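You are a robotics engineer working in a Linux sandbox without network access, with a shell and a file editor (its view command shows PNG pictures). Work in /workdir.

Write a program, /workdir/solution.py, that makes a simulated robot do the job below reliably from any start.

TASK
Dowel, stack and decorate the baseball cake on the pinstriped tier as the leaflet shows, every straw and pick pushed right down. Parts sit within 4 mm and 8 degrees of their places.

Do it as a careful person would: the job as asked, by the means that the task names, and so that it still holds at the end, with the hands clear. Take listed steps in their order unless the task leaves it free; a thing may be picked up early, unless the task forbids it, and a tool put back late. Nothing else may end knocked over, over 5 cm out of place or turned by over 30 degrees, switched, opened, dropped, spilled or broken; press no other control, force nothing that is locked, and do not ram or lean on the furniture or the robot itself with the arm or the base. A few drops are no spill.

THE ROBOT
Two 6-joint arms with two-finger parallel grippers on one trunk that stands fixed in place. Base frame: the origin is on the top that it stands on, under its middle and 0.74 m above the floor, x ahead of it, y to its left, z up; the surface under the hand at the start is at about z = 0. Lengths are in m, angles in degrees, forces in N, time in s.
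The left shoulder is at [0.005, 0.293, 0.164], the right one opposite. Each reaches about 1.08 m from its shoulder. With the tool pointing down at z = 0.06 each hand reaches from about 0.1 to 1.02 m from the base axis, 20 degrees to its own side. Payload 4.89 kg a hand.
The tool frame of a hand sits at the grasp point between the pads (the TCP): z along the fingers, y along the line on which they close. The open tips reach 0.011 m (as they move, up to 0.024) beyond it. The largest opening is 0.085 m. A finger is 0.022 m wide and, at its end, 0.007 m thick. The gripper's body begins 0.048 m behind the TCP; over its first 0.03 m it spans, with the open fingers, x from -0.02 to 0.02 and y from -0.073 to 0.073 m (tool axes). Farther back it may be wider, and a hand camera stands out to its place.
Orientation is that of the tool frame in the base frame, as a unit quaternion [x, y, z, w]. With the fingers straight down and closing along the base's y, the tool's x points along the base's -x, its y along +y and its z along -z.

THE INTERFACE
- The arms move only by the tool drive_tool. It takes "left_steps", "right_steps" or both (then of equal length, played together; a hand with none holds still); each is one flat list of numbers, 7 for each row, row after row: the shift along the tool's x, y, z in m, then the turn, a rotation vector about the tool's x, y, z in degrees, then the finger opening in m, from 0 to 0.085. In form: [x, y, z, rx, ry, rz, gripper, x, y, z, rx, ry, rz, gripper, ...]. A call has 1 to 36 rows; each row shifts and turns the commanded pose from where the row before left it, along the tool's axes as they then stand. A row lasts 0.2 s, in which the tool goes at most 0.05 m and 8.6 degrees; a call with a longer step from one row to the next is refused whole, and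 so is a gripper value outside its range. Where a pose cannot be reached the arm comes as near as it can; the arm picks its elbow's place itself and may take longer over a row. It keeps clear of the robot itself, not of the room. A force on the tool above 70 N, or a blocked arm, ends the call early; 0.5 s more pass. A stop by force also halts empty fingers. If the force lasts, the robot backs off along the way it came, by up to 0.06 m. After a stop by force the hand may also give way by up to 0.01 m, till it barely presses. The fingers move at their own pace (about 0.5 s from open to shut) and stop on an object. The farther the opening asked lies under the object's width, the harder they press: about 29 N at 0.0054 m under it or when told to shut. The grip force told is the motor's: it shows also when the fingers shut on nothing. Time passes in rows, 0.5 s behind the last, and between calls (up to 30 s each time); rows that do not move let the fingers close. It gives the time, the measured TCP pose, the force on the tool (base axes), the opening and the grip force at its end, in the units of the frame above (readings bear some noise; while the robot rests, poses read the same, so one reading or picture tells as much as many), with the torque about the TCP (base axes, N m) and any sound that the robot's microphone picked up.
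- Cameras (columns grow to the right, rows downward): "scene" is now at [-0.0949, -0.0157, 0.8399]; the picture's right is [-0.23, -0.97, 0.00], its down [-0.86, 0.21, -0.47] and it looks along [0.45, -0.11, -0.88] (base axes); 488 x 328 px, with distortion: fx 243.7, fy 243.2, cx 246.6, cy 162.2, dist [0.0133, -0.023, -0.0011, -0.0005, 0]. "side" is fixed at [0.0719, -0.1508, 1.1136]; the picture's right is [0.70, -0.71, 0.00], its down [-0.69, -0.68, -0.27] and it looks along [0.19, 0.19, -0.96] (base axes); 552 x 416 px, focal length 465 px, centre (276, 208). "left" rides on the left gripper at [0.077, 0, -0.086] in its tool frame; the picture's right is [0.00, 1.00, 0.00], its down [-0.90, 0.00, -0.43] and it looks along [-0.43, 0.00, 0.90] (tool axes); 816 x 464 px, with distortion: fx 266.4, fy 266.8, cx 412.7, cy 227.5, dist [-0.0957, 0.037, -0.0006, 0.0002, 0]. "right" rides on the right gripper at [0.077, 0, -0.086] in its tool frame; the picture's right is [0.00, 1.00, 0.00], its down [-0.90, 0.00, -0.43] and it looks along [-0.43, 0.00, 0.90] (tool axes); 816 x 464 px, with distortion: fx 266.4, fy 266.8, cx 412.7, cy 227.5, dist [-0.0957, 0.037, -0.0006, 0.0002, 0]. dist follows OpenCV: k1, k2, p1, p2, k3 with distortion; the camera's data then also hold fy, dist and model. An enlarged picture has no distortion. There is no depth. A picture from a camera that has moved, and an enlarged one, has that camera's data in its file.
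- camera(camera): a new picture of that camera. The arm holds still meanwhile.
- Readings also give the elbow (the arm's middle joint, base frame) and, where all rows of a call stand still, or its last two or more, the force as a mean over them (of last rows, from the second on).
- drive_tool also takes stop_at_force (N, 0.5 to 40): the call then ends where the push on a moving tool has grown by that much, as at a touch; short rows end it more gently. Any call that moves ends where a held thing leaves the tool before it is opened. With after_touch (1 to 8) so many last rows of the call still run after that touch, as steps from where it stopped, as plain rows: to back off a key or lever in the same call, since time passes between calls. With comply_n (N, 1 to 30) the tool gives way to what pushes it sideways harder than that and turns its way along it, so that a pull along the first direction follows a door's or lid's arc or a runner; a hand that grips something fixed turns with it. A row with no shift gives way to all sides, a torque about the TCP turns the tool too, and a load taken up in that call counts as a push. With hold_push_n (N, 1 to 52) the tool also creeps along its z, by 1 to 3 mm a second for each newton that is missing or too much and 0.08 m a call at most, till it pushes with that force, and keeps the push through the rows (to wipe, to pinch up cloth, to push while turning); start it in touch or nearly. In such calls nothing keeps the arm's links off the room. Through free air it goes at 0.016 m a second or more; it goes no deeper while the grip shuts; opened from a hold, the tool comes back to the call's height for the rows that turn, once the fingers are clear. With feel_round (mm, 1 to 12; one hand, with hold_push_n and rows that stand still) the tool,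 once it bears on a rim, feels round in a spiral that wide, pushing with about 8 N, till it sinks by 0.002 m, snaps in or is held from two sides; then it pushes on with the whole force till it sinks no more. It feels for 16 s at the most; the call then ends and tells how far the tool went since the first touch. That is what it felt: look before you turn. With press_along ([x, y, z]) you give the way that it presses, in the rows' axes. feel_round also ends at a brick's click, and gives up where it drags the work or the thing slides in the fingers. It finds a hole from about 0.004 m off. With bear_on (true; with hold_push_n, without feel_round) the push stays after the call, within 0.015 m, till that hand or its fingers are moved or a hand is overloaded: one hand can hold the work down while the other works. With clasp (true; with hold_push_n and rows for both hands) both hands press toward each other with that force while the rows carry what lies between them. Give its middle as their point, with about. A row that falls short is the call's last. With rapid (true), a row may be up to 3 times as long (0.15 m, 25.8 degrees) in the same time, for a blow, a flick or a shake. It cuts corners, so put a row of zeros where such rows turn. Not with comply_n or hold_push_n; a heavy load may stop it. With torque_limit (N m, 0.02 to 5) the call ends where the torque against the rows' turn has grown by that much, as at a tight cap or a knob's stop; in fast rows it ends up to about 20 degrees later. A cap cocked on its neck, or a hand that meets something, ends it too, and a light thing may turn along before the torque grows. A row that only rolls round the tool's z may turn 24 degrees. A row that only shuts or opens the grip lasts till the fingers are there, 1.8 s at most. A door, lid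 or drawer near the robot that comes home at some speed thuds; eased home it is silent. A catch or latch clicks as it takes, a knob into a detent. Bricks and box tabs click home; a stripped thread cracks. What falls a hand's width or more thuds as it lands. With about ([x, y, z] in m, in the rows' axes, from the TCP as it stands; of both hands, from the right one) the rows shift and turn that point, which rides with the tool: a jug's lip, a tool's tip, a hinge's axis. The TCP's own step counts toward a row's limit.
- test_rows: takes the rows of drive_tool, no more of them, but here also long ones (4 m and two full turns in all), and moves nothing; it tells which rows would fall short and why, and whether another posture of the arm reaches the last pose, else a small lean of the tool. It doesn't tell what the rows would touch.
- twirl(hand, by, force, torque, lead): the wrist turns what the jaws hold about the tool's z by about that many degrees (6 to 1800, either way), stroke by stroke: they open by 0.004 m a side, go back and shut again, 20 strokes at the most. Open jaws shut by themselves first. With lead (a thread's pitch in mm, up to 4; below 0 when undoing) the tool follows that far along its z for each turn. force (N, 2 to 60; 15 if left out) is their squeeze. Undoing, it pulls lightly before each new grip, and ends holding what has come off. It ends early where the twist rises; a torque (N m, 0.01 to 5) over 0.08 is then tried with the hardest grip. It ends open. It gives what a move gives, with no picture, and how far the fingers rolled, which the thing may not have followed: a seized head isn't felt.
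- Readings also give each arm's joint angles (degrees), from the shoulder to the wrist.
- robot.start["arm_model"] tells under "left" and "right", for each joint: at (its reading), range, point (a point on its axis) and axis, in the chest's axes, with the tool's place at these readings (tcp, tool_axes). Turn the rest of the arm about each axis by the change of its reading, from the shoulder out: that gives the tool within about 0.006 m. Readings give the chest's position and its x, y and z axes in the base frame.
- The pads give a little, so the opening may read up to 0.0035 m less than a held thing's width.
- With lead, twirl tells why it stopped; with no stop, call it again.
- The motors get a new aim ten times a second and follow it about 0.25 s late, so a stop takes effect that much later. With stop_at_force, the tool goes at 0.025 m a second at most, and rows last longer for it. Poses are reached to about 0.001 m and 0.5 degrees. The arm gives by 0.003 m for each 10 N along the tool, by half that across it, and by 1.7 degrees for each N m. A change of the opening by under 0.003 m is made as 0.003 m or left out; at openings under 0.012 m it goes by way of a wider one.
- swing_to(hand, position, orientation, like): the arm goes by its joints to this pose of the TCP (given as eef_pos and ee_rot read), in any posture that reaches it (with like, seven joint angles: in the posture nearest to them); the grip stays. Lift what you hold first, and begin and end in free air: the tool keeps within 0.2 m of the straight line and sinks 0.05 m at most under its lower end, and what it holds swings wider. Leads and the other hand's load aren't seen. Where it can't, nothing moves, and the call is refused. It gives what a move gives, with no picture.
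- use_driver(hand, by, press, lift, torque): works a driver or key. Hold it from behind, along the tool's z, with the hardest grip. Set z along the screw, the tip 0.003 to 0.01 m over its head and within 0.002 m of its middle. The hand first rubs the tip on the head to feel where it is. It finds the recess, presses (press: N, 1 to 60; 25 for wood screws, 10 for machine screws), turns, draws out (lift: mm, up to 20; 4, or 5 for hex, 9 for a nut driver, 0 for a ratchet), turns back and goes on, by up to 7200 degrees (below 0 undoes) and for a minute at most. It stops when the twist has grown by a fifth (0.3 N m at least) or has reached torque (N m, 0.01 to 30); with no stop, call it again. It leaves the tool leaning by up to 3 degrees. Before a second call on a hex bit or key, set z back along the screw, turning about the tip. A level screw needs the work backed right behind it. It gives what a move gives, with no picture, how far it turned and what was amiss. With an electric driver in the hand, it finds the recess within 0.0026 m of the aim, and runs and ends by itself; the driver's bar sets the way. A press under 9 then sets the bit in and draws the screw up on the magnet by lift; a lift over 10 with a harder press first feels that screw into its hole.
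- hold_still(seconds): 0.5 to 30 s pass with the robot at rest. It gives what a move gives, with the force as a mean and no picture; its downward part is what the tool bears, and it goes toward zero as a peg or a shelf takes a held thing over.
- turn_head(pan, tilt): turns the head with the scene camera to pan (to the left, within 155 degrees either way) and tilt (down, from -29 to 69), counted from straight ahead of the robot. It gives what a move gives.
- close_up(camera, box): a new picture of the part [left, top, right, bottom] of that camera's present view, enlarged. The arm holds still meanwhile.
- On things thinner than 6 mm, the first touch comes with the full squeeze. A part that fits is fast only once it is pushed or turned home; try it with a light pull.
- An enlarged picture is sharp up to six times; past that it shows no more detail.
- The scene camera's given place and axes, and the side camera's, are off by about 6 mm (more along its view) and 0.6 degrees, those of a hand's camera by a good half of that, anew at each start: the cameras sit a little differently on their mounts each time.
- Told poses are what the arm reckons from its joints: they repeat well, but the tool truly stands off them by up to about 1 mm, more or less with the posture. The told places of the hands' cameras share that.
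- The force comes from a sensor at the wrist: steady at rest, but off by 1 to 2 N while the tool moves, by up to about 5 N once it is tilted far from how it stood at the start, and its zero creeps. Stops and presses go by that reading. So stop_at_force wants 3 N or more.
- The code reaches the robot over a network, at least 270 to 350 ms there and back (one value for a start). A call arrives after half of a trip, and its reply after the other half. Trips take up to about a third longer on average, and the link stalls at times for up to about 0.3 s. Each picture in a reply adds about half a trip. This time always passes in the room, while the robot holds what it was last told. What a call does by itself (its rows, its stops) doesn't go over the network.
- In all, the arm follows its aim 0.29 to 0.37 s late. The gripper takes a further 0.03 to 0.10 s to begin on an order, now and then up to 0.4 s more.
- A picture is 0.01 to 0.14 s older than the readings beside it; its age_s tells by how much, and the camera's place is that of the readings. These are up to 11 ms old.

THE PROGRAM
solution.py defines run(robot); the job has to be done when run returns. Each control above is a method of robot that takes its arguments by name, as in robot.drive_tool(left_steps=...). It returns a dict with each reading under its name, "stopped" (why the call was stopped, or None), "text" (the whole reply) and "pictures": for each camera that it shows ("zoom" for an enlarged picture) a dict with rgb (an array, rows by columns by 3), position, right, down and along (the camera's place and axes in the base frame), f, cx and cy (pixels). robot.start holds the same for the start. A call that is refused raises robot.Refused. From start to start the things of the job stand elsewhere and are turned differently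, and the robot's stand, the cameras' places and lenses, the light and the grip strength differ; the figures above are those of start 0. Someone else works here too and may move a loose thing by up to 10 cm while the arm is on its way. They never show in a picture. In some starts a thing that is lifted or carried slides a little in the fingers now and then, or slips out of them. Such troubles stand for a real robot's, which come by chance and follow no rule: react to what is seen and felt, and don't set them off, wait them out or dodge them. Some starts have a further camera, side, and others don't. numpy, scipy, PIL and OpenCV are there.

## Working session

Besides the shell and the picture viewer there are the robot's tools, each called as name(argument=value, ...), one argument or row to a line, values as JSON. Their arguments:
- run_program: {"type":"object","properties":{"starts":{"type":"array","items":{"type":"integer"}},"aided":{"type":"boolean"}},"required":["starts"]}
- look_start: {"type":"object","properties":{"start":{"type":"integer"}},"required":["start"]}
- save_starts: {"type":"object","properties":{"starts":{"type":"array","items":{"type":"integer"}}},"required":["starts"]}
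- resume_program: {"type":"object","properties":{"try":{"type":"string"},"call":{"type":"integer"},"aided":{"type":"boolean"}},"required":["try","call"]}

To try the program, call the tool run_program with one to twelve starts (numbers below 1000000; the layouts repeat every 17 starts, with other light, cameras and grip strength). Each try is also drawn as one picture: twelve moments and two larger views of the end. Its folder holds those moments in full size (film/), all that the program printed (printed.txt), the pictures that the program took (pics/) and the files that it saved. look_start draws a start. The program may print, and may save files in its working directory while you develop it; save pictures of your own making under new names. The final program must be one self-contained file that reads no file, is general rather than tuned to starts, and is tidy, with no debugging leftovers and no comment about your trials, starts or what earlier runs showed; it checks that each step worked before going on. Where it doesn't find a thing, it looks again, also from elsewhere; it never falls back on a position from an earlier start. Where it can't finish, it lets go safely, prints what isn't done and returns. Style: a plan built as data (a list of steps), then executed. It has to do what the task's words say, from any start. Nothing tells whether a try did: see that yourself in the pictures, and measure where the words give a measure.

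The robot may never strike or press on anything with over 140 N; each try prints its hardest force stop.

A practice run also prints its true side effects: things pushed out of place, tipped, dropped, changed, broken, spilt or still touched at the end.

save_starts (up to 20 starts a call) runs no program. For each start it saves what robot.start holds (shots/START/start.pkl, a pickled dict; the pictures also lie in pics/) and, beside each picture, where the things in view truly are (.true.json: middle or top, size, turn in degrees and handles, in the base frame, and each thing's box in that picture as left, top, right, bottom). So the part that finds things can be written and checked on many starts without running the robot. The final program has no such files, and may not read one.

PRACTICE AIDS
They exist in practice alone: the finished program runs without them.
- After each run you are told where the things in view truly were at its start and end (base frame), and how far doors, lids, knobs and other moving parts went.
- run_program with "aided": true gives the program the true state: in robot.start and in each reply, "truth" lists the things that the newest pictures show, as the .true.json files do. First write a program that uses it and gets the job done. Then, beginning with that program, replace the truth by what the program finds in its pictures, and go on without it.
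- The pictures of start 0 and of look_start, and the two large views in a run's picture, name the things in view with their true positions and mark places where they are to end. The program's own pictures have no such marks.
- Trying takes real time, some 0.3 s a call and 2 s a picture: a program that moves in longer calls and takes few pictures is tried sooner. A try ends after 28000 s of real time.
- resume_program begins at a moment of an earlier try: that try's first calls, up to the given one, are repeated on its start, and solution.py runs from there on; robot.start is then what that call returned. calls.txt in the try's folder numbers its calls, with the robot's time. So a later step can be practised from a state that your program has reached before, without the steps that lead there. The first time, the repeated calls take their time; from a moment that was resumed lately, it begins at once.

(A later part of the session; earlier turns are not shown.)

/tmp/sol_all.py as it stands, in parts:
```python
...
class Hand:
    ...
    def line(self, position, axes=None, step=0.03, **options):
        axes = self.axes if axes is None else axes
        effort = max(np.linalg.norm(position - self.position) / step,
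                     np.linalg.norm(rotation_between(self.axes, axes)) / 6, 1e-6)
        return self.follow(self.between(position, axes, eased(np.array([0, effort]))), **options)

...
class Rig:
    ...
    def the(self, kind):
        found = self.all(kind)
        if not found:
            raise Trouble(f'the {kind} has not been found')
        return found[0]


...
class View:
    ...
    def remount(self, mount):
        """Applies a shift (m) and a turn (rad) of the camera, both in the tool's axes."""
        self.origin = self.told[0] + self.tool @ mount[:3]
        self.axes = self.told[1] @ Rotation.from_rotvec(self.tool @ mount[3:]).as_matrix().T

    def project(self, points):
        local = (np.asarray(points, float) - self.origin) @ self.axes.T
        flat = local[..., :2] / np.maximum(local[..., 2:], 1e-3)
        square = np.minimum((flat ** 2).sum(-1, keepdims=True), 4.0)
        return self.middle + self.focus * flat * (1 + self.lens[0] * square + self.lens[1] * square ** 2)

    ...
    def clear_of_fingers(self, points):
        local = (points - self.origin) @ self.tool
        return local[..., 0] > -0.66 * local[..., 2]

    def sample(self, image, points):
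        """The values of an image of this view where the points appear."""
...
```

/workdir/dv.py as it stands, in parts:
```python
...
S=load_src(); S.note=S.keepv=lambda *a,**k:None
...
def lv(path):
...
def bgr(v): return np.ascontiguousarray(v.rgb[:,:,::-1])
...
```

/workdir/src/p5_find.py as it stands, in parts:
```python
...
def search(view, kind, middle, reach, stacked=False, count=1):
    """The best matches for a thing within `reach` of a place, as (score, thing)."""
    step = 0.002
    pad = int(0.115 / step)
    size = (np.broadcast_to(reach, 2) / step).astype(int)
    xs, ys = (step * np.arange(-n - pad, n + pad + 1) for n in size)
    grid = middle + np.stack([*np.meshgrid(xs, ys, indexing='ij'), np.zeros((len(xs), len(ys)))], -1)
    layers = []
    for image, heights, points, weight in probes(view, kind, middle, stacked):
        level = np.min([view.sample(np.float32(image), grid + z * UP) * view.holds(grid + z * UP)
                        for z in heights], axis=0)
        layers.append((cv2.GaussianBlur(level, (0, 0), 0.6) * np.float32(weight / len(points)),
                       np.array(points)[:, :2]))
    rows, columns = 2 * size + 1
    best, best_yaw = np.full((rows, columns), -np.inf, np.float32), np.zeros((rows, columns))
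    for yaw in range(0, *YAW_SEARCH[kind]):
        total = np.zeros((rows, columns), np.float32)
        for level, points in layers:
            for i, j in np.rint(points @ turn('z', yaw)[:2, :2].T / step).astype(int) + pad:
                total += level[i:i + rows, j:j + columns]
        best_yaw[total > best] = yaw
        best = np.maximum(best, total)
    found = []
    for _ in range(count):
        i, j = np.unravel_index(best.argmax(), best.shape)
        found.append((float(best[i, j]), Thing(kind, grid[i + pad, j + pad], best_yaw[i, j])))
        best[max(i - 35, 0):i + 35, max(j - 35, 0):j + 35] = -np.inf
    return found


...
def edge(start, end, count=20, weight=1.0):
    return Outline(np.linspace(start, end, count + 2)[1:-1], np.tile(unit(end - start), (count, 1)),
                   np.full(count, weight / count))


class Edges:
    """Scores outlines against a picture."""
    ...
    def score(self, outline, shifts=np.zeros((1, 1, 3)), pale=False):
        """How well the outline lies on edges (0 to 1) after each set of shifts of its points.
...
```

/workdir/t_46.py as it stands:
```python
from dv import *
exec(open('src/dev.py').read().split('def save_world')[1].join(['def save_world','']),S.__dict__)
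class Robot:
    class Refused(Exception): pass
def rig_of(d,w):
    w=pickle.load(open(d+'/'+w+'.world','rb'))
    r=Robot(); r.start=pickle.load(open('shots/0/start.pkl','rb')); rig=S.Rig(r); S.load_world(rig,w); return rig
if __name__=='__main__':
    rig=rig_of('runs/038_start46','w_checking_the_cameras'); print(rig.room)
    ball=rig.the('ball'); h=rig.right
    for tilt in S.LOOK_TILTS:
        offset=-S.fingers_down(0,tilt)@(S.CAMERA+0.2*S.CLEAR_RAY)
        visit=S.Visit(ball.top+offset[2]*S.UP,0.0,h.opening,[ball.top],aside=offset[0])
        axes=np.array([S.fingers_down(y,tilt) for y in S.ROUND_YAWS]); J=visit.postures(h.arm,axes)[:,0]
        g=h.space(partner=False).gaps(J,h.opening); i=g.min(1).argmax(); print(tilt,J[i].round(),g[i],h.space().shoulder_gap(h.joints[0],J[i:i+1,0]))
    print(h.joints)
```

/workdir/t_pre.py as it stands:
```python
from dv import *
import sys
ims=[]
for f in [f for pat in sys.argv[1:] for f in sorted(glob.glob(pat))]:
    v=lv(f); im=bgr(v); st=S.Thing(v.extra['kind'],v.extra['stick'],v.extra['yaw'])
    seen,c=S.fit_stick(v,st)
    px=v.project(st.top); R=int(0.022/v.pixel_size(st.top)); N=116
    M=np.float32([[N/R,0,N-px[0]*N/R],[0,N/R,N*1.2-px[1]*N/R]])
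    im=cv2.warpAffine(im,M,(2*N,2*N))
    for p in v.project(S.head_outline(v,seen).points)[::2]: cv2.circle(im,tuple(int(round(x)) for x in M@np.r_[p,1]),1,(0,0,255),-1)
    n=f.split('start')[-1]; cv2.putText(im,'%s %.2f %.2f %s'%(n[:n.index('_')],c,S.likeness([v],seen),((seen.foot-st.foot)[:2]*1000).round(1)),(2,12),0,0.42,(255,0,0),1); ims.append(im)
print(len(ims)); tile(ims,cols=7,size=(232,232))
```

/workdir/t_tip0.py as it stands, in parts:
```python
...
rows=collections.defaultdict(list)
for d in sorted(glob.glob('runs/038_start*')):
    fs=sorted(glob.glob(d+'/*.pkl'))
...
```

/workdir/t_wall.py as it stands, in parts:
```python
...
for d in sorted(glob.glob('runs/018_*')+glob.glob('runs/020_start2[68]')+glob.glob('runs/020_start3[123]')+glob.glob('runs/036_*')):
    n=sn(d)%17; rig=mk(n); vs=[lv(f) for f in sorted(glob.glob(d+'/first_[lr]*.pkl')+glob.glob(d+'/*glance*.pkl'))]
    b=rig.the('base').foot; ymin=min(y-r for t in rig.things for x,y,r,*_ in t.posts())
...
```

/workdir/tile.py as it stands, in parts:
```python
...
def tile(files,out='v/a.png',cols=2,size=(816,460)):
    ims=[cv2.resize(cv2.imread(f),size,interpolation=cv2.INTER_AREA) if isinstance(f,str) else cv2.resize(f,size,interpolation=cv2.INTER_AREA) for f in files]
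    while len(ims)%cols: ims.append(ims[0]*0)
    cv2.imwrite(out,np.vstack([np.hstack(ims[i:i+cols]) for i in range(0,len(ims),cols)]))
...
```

```bash
cd /workdir; cat runs/039_start41/log.txt | cut -c1-160; python3 t_pre.py 'runs/039_start41/*exp*' 'runs/039_start41/*pre_*'  'runs/039_start41/*after*'
```

```text
 812 stance right 0.3 0
 824 ask 0.0055 0.0059 0.6
 830   later 0.0059 0.4 [-0.6 -0.7  0.2]
 840 ask 0.005 0.0059 0.0
 845   later 0.0059 0.4 [ 0.1 -1.3 -0.1]
 855 ask 0.0045 0.0055 4.4
 861   later 0.0055 4.7 [ 0.  -0.7 -0.3]
 870 ask 0.004 0.0055 4.9
 876   later 0.0055 5.5 [ 0.1 -1.1  0.1]
 880 == red pennant
 880 stance right 0.2 0
 883 pre red pennant 0.67 0.88 [-0.4  4.6]
 890 grip False 0.0055 5.3
 898 hole 1.13 [-0.4 -0.2] 0.48
 901 tip 1.08 [0.4 0.1] -0.8
 909 entry 3 [-0.5  0.3 -7.9]
 914 home 23.6 True
 918 stands 0.74 0.0 [0.1 6.1]
 918 TROUBLE the red pennant is not seen to be home
 918 == red pennant
 921 measure base 0.98 [0. 0.]
 924 stands 0.47 0.0 [-0.1  6.8]
 924 TROUBLE the red pennant is not seen to be home
 924 == red pennant
 927 measure base 0.97 [0. 0.]
 930 stands 0.46 0.0 [0.3 6.9]
 930 TROUBLE the red pennant is not seen to be home
 930 == red pennant
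 934 measure base 0.98 [0. 0.]
 936 stands 0.47 0.0 [0.1 6.7]
 936 TROUBLE the red pennant is not seen to be home
10
```

View /workdir/v/a.png

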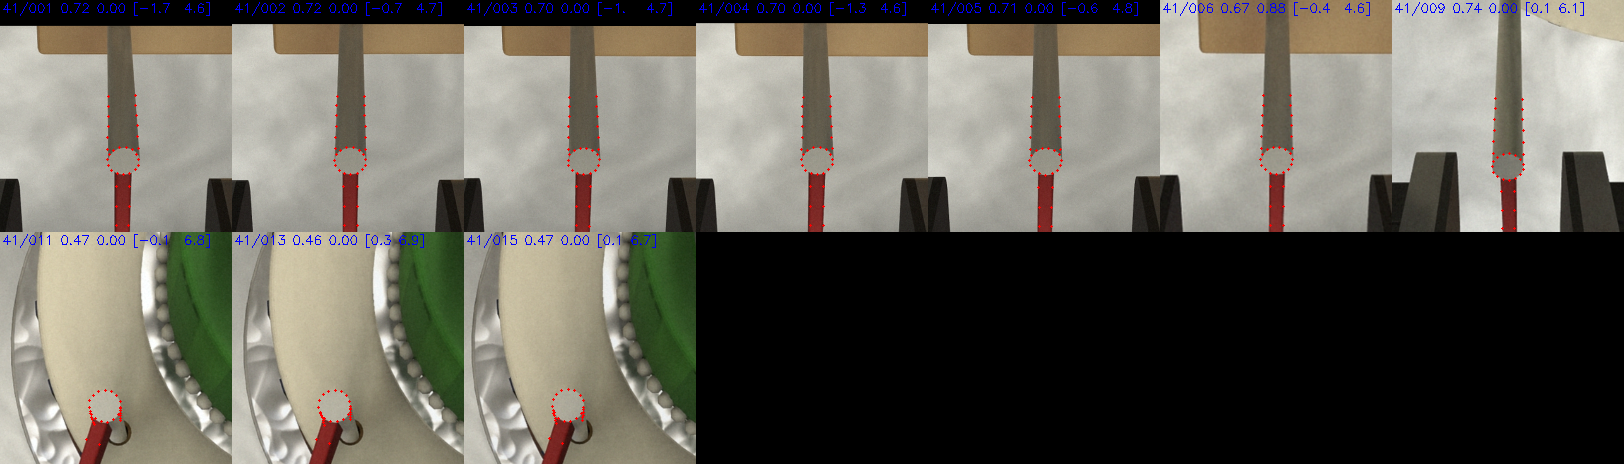

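```bash
cd /workdir; cat > t_back.py <<'E'
from t_46 import *
ims=[]
for d in sorted(glob.glob('runs/038_start*')):
    w='w_measuring_the_parts' if os.path.exists(d+'/w_measuring_the_parts.world') else None
    if not w: continue
    rig=rig_of(d,w); room=rig.room
    vs=[lv(f) for f in sorted(glob.glob(d+'/*glance*')+glob.glob(d+'/*leaflet*'))]
    for v in vs: v.remount(rig.hands[v.name=='right'].mount)
    out=[]
    for v in vs:
        ticks=np.arange(0.1,0.35,0.002)
        o=S.edge(np.array([room.leaflet_foot,room.leaflet_end-0.05,0]),np.array([room.leaflet_foot,room.right_wall+0.05,0]),40)
        sh=np.outer(ticks,[1,0,0])[:,None]
        sc=S.Edges(v,o.points.mean(0)+[0.2,0,0],0.0015).score(o,sh)*v.clear_of_fingers(o.points+sh).mean(1)
        out.append([(round(room.leaflet_foot+ticks[i],3),round(sc[i],2)) for i in S.find_peaks(sc,height=0.08)[0]])
    print(d[-2:],'foot %.3f'%room.leaflet_foot,str(out).replace('np.float64','').replace('np.float32',''))
    # ortho picture
    xs=np.arange(0.85,0.4,-0.0015); ys=np.arange(room.leaflet_end+0.1,room.right_wall-0.08,-0.0015)
    g=np.stack([*np.meshgrid(xs,ys,indexing='ij'),np.zeros((len(xs),len(ys)))],-1)
    im=vs[1].sample(np.ascontiguousarray(vs[1].rgb[:,:,::-1]),g); im=cv2.resize(im,(400,300))
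    for x in (0.6,0.7,0.8): cv2.line(im,(0,int((0.85-x)/0.0015)),(15,int((0.85-x)/0.0015)),(0,0,255))
    cv2.putText(im,d[-2:],(20,20),0,0.6,(0,0,255),2); ims.append(im)
tile(ims,cols=4,size=(400,300))
E
python3 t_back.py
```

```text
36 foot 0.528 [[], [], [((0.67), (0.08)), ((0.74), (0.13)), ((0.748), (0.17)), ((0.766), (0.12)), ((0.78), (0.12)), ((0.812), (0.14)), ((0.818), (0.15))]]
37 foot 0.535 [[], [], [((0.743), (0.25)), ((0.755), (0.29))]]
38 foot 0.524 [[], [], [((0.746), (0.26)), ((0.758), (0.25))]]
40 foot 0.531 [[], [], [((0.741), (0.19)), ((0.751), (0.21)), ((0.807), (0.11)), ((0.843), (0.1)), ((0.849), (0.14))]]
41 foot 0.533 [[], [], [((0.743), (0.21)), ((0.757), (0.21))]]
42 foot 0.524 [[], [], [((0.744), (0.19)), ((0.752), (0.26))]]
43 foot 0.529 [[], [], [((0.743), (0.27)), ((0.755), (0.28))]]
44 foot 0.480 [[], [], [((0.694), (0.27)), ((0.706), (0.27))]]
45 foot 0.473 [[], [], [((0.693), (0.23)), ((0.705), (0.27))]]
52 foot 0.522 [[], [], []]
56 foot 0.483 [[], [], [((0.693), (0.24)), ((0.703), (0.27))]]
```

View /workdir/v/a.png

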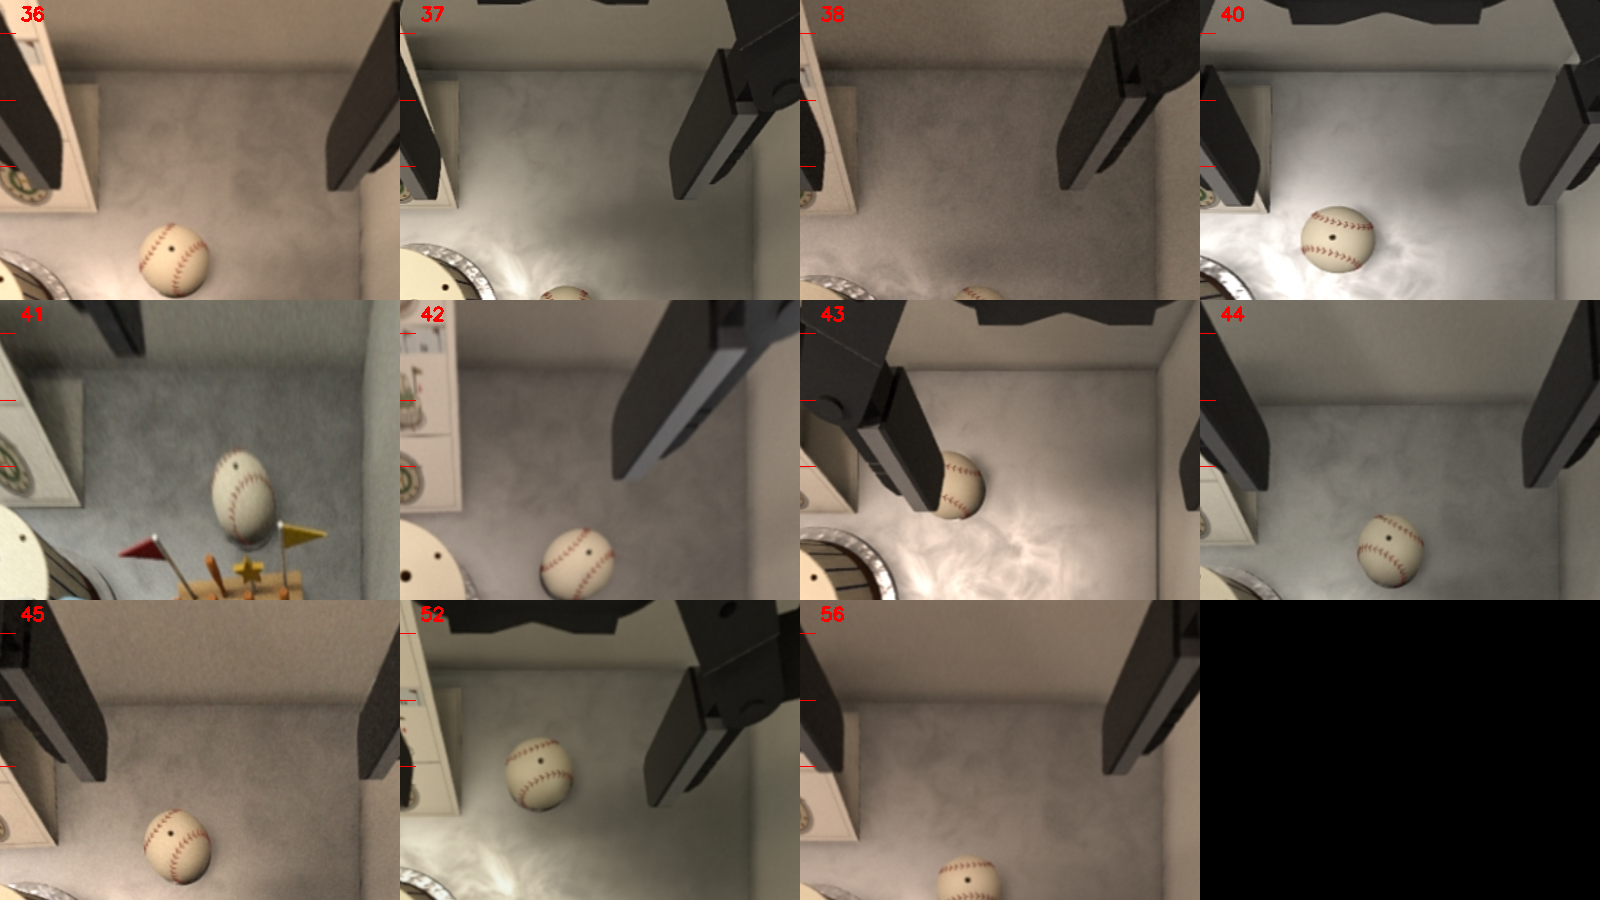

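```bash
cd /workdir; cat > t_leaf.py <<'E'
from t_46 import *
ims=[]
def corner(view, foot, y0, reach=0.22):
    start=np.array([foot,y0,0]); ticks=np.arange(0,reach,0.002); shifts=np.outer(ticks,[0,1,0])[:,None]
    edges=S.Edges(view,start,0.0015)
    slant,inner,outer=(np.max([edges.score(S.edge(start,start+end,30),shifts+[dx,0,0]) for dx in (-0.002,0,0.002)],axis=0) for end in ([0.035,0,0.07],[0,0.05,0],[0,-0.05,0]))
    sc=slant+inner-2*outer
    return ticks[sc.argmax()],sc.max(),slant[sc.argmax()],inner[sc.argmax()],outer[sc.argmax()]
for d in sorted(glob.glob('runs/038_start*')+glob.glob('runs/03[146]_start*')):
    w='w_measuring_the_parts' if os.path.exists(d+'/w_measuring_the_parts.world') else None
    if not w or not glob.glob(d+'/*leaflet*'): continue
    rig=rig_of(d,w); room=rig.room; b=rig.the('base')
    v=lv(glob.glob(d+'/*leaflet*')[0])
    r=corner(v,room.leaflet_foot+0.003,b.foot[1]-0.2); y=b.foot[1]-0.2+r[0]
    print(d[5:],'old %.3f new %.3f rel %.3f'%(room.leaflet_end+0.01,y,y-b.foot[1]),np.round(r[1:],2))
    im=bgr(v); p=np.array([room.leaflet_foot+0.003,y,0])
    for q in v.project(np.r_[np.linspace(p,p+[0.035,0,0.07],8),np.linspace(p,p+[0,0.05,0],8)]): cv2.circle(im,tuple(int(round(x)) for x in q),2,(0,0,255),-1)
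    cv2.putText(im,d[5:],(20,30),0,1,(0,0,255),2); ims.append(im)
tile(ims,cols=4,size=(408,232))
E
python3 t_leaf.py
```

```text
034_start6 old -0.153 new -0.103 rel -0.078 [0.37 0.19 0.43 0.13]
036_start4 old -0.487 new -0.487 rel -0.058 [0.68 0.21 0.53 0.03]
036_start6 old -0.153 new -0.091 rel -0.066 [0.38 0.16 0.47 0.12]
038_start36 old -0.220 new -0.272 rel -0.150 [0.37 0.2  0.21 0.02]
038_start37 old -0.092 new -0.092 rel -0.056 [0.55 0.13 0.48 0.03]
038_start38 old -0.487 new -0.487 rel -0.058 [0.49 0.11 0.42 0.02]
038_start40 old -0.151 new -0.157 rel -0.132 [0.41 0.2  0.23 0.01]
038_start41 old -0.228 new -0.280 rel -0.058 [0.46 0.09 0.43 0.03]
038_start42 old -0.514 new -0.462 rel -0.038 [0.23 0.17 0.44 0.19]
038_start43 old -0.183 new -0.183 rel -0.058 [0.77 0.18 0.64 0.03]
038_start44 old -0.182 new -0.182 rel -0.062 [0.53 0.1  0.49 0.03]
038_start45 old -0.122 new -0.274 rel -0.194 [0.35 0.41 0.01 0.03]
038_start52 old -0.118 new -0.118 rel -0.106 [0.42 0.13 0.36 0.04]
038_start56 old -0.130 new -0.130 rel -0.064 [0.53 0.1  0.46 0.02]
```

View /workdir/v/a.png

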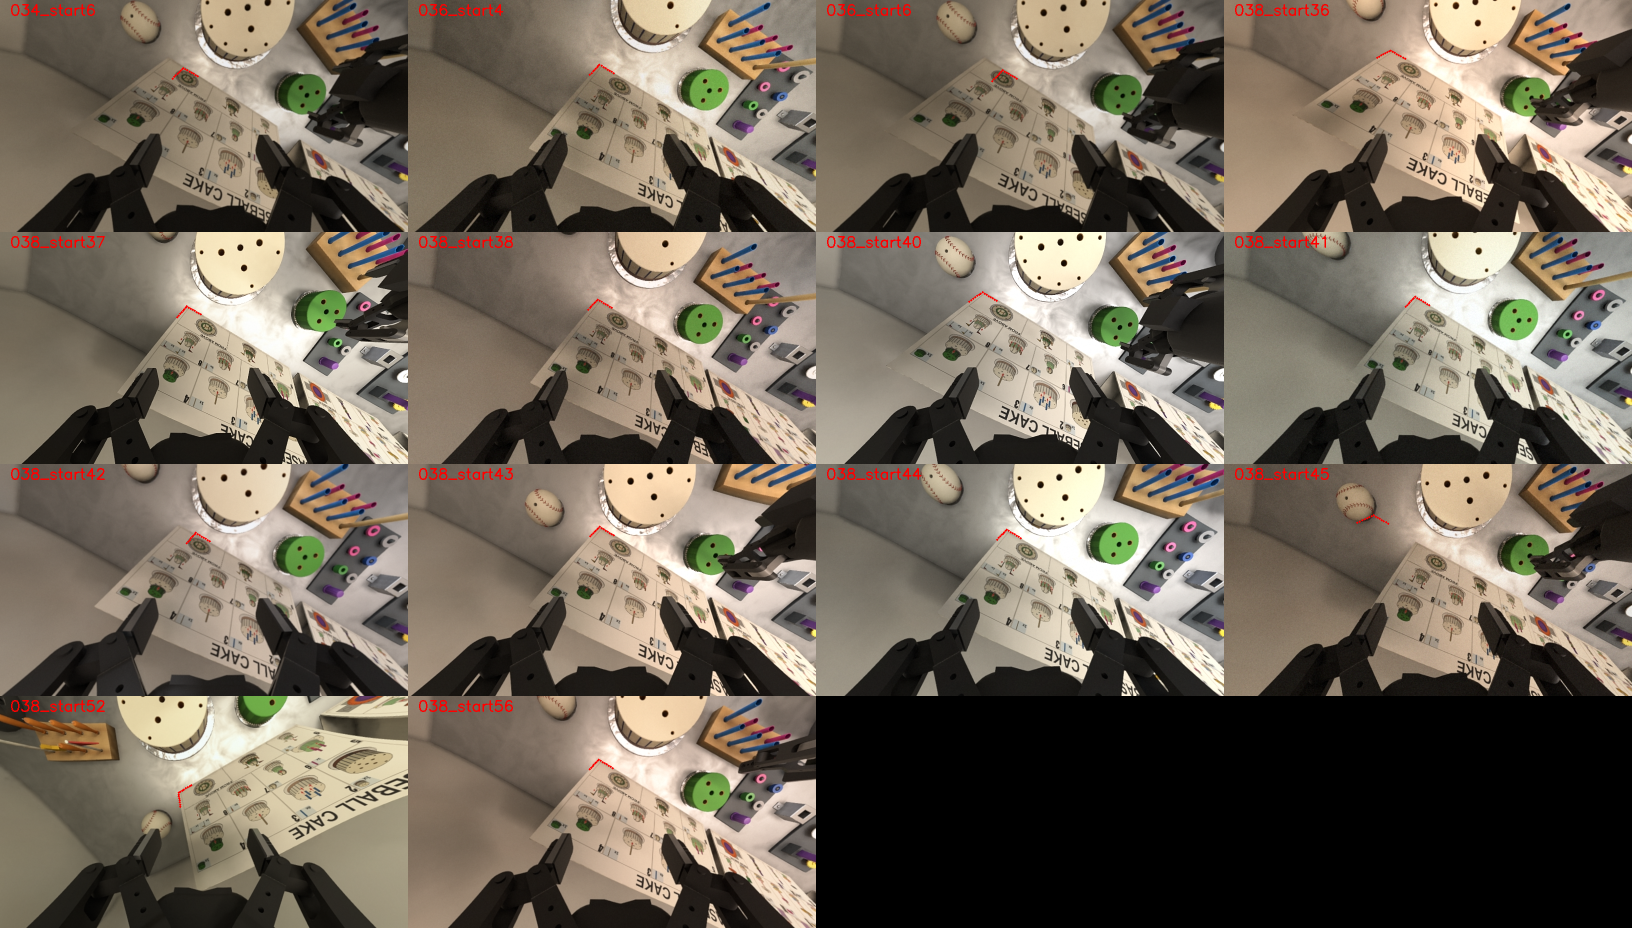

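```bash
cd /workdir; cat > t_leaf.py <<'E'
from t_46 import *
for d in sorted(glob.glob('runs/038_start*')+glob.glob('runs/03[146]_start*')):
    w='w_measuring_the_parts' if os.path.exists(d+'/w_measuring_the_parts.world') else None
    if not w or not glob.glob(d+'/*leaflet*'): continue
    rig=rig_of(d,w); room=rig.room; b=rig.the('base')
    v=lv(glob.glob(d+'/*leaflet*')[0])
    start=np.array([room.leaflet_foot+0.003,b.foot[1]-0.22,0]); ticks=np.arange(0,0.22,0.002); shifts=np.outer(ticks,[0,1,0])[:,None]
    edges=S.Edges(v,start,0.0015)
    for end in ([0.08,0,0.16],):
        sc=edges.score(S.edge(start,start+end,60),shifts)
        print(d[5:],[(round(float(ticks[i]-0.22),3),round(float(sc[i]),2)) for i in S.find_peaks(sc,height=0.04,prominence=0.02)[0]])
E
python3 t_leaf.py
```

```text
034_start6 [(-0.134, 0.24), (-0.122, 0.1), (-0.084, 0.15), (-0.064, 0.09), (-0.054, 0.12), (-0.044, 0.05), (-0.032, 0.1), (-0.022, 0.09)]
036_start4 [(-0.056, 0.11), (-0.05, 0.08)]
036_start6 [(-0.134, 0.23), (-0.126, 0.1), (-0.084, 0.16), (-0.064, 0.09), (-0.052, 0.13), (-0.032, 0.11), (-0.024, 0.11)]
038_start36 [(-0.146, 0.19), (-0.098, 0.16), (-0.082, 0.09), (-0.078, 0.09), (-0.07, 0.16), (-0.062, 0.07), (-0.05, 0.09), (-0.04, 0.1)]
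038_start37 [(-0.062, 0.06), (-0.056, 0.16), (-0.048, 0.1)]
038_start38 [(-0.064, 0.07), (-0.056, 0.08), (-0.048, 0.08)]
038_start40 [(-0.13, 0.21), (-0.082, 0.17), (-0.064, 0.1), (-0.052, 0.15), (-0.044, 0.07), (-0.03, 0.1), (-0.022, 0.12), (-0.014, 0.08)]
038_start41 [(-0.064, 0.09), (-0.056, 0.08), (-0.048, 0.07)]
038_start42 [(-0.098, 0.06), (-0.086, 0.12), (-0.04, 0.12), (-0.024, 0.08), (-0.012, 0.11)]
038_start43 [(-0.21, 0.08), (-0.174, 0.06), (-0.14, 0.13), (-0.134, 0.13), (-0.058, 0.09), (-0.046, 0.07)]
038_start44 [(-0.066, 0.08), (-0.058, 0.09), (-0.052, 0.06)]
038_start45 [(-0.196, 0.17), (-0.186, 0.15), (-0.048, 0.1), (-0.04, 0.09), (-0.032, 0.06)]
038_start52 [(-0.174, 0.11), (-0.144, 0.12), (-0.136, 0.09), (-0.104, 0.21), (-0.056, 0.13), (-0.038, 0.08), (-0.026, 0.14), (-0.018, 0.05), (-0.006, 0.07)]
038_start56 [(-0.062, 0.1), (-0.052, 0.07), (-0.006, 0.09)]
```

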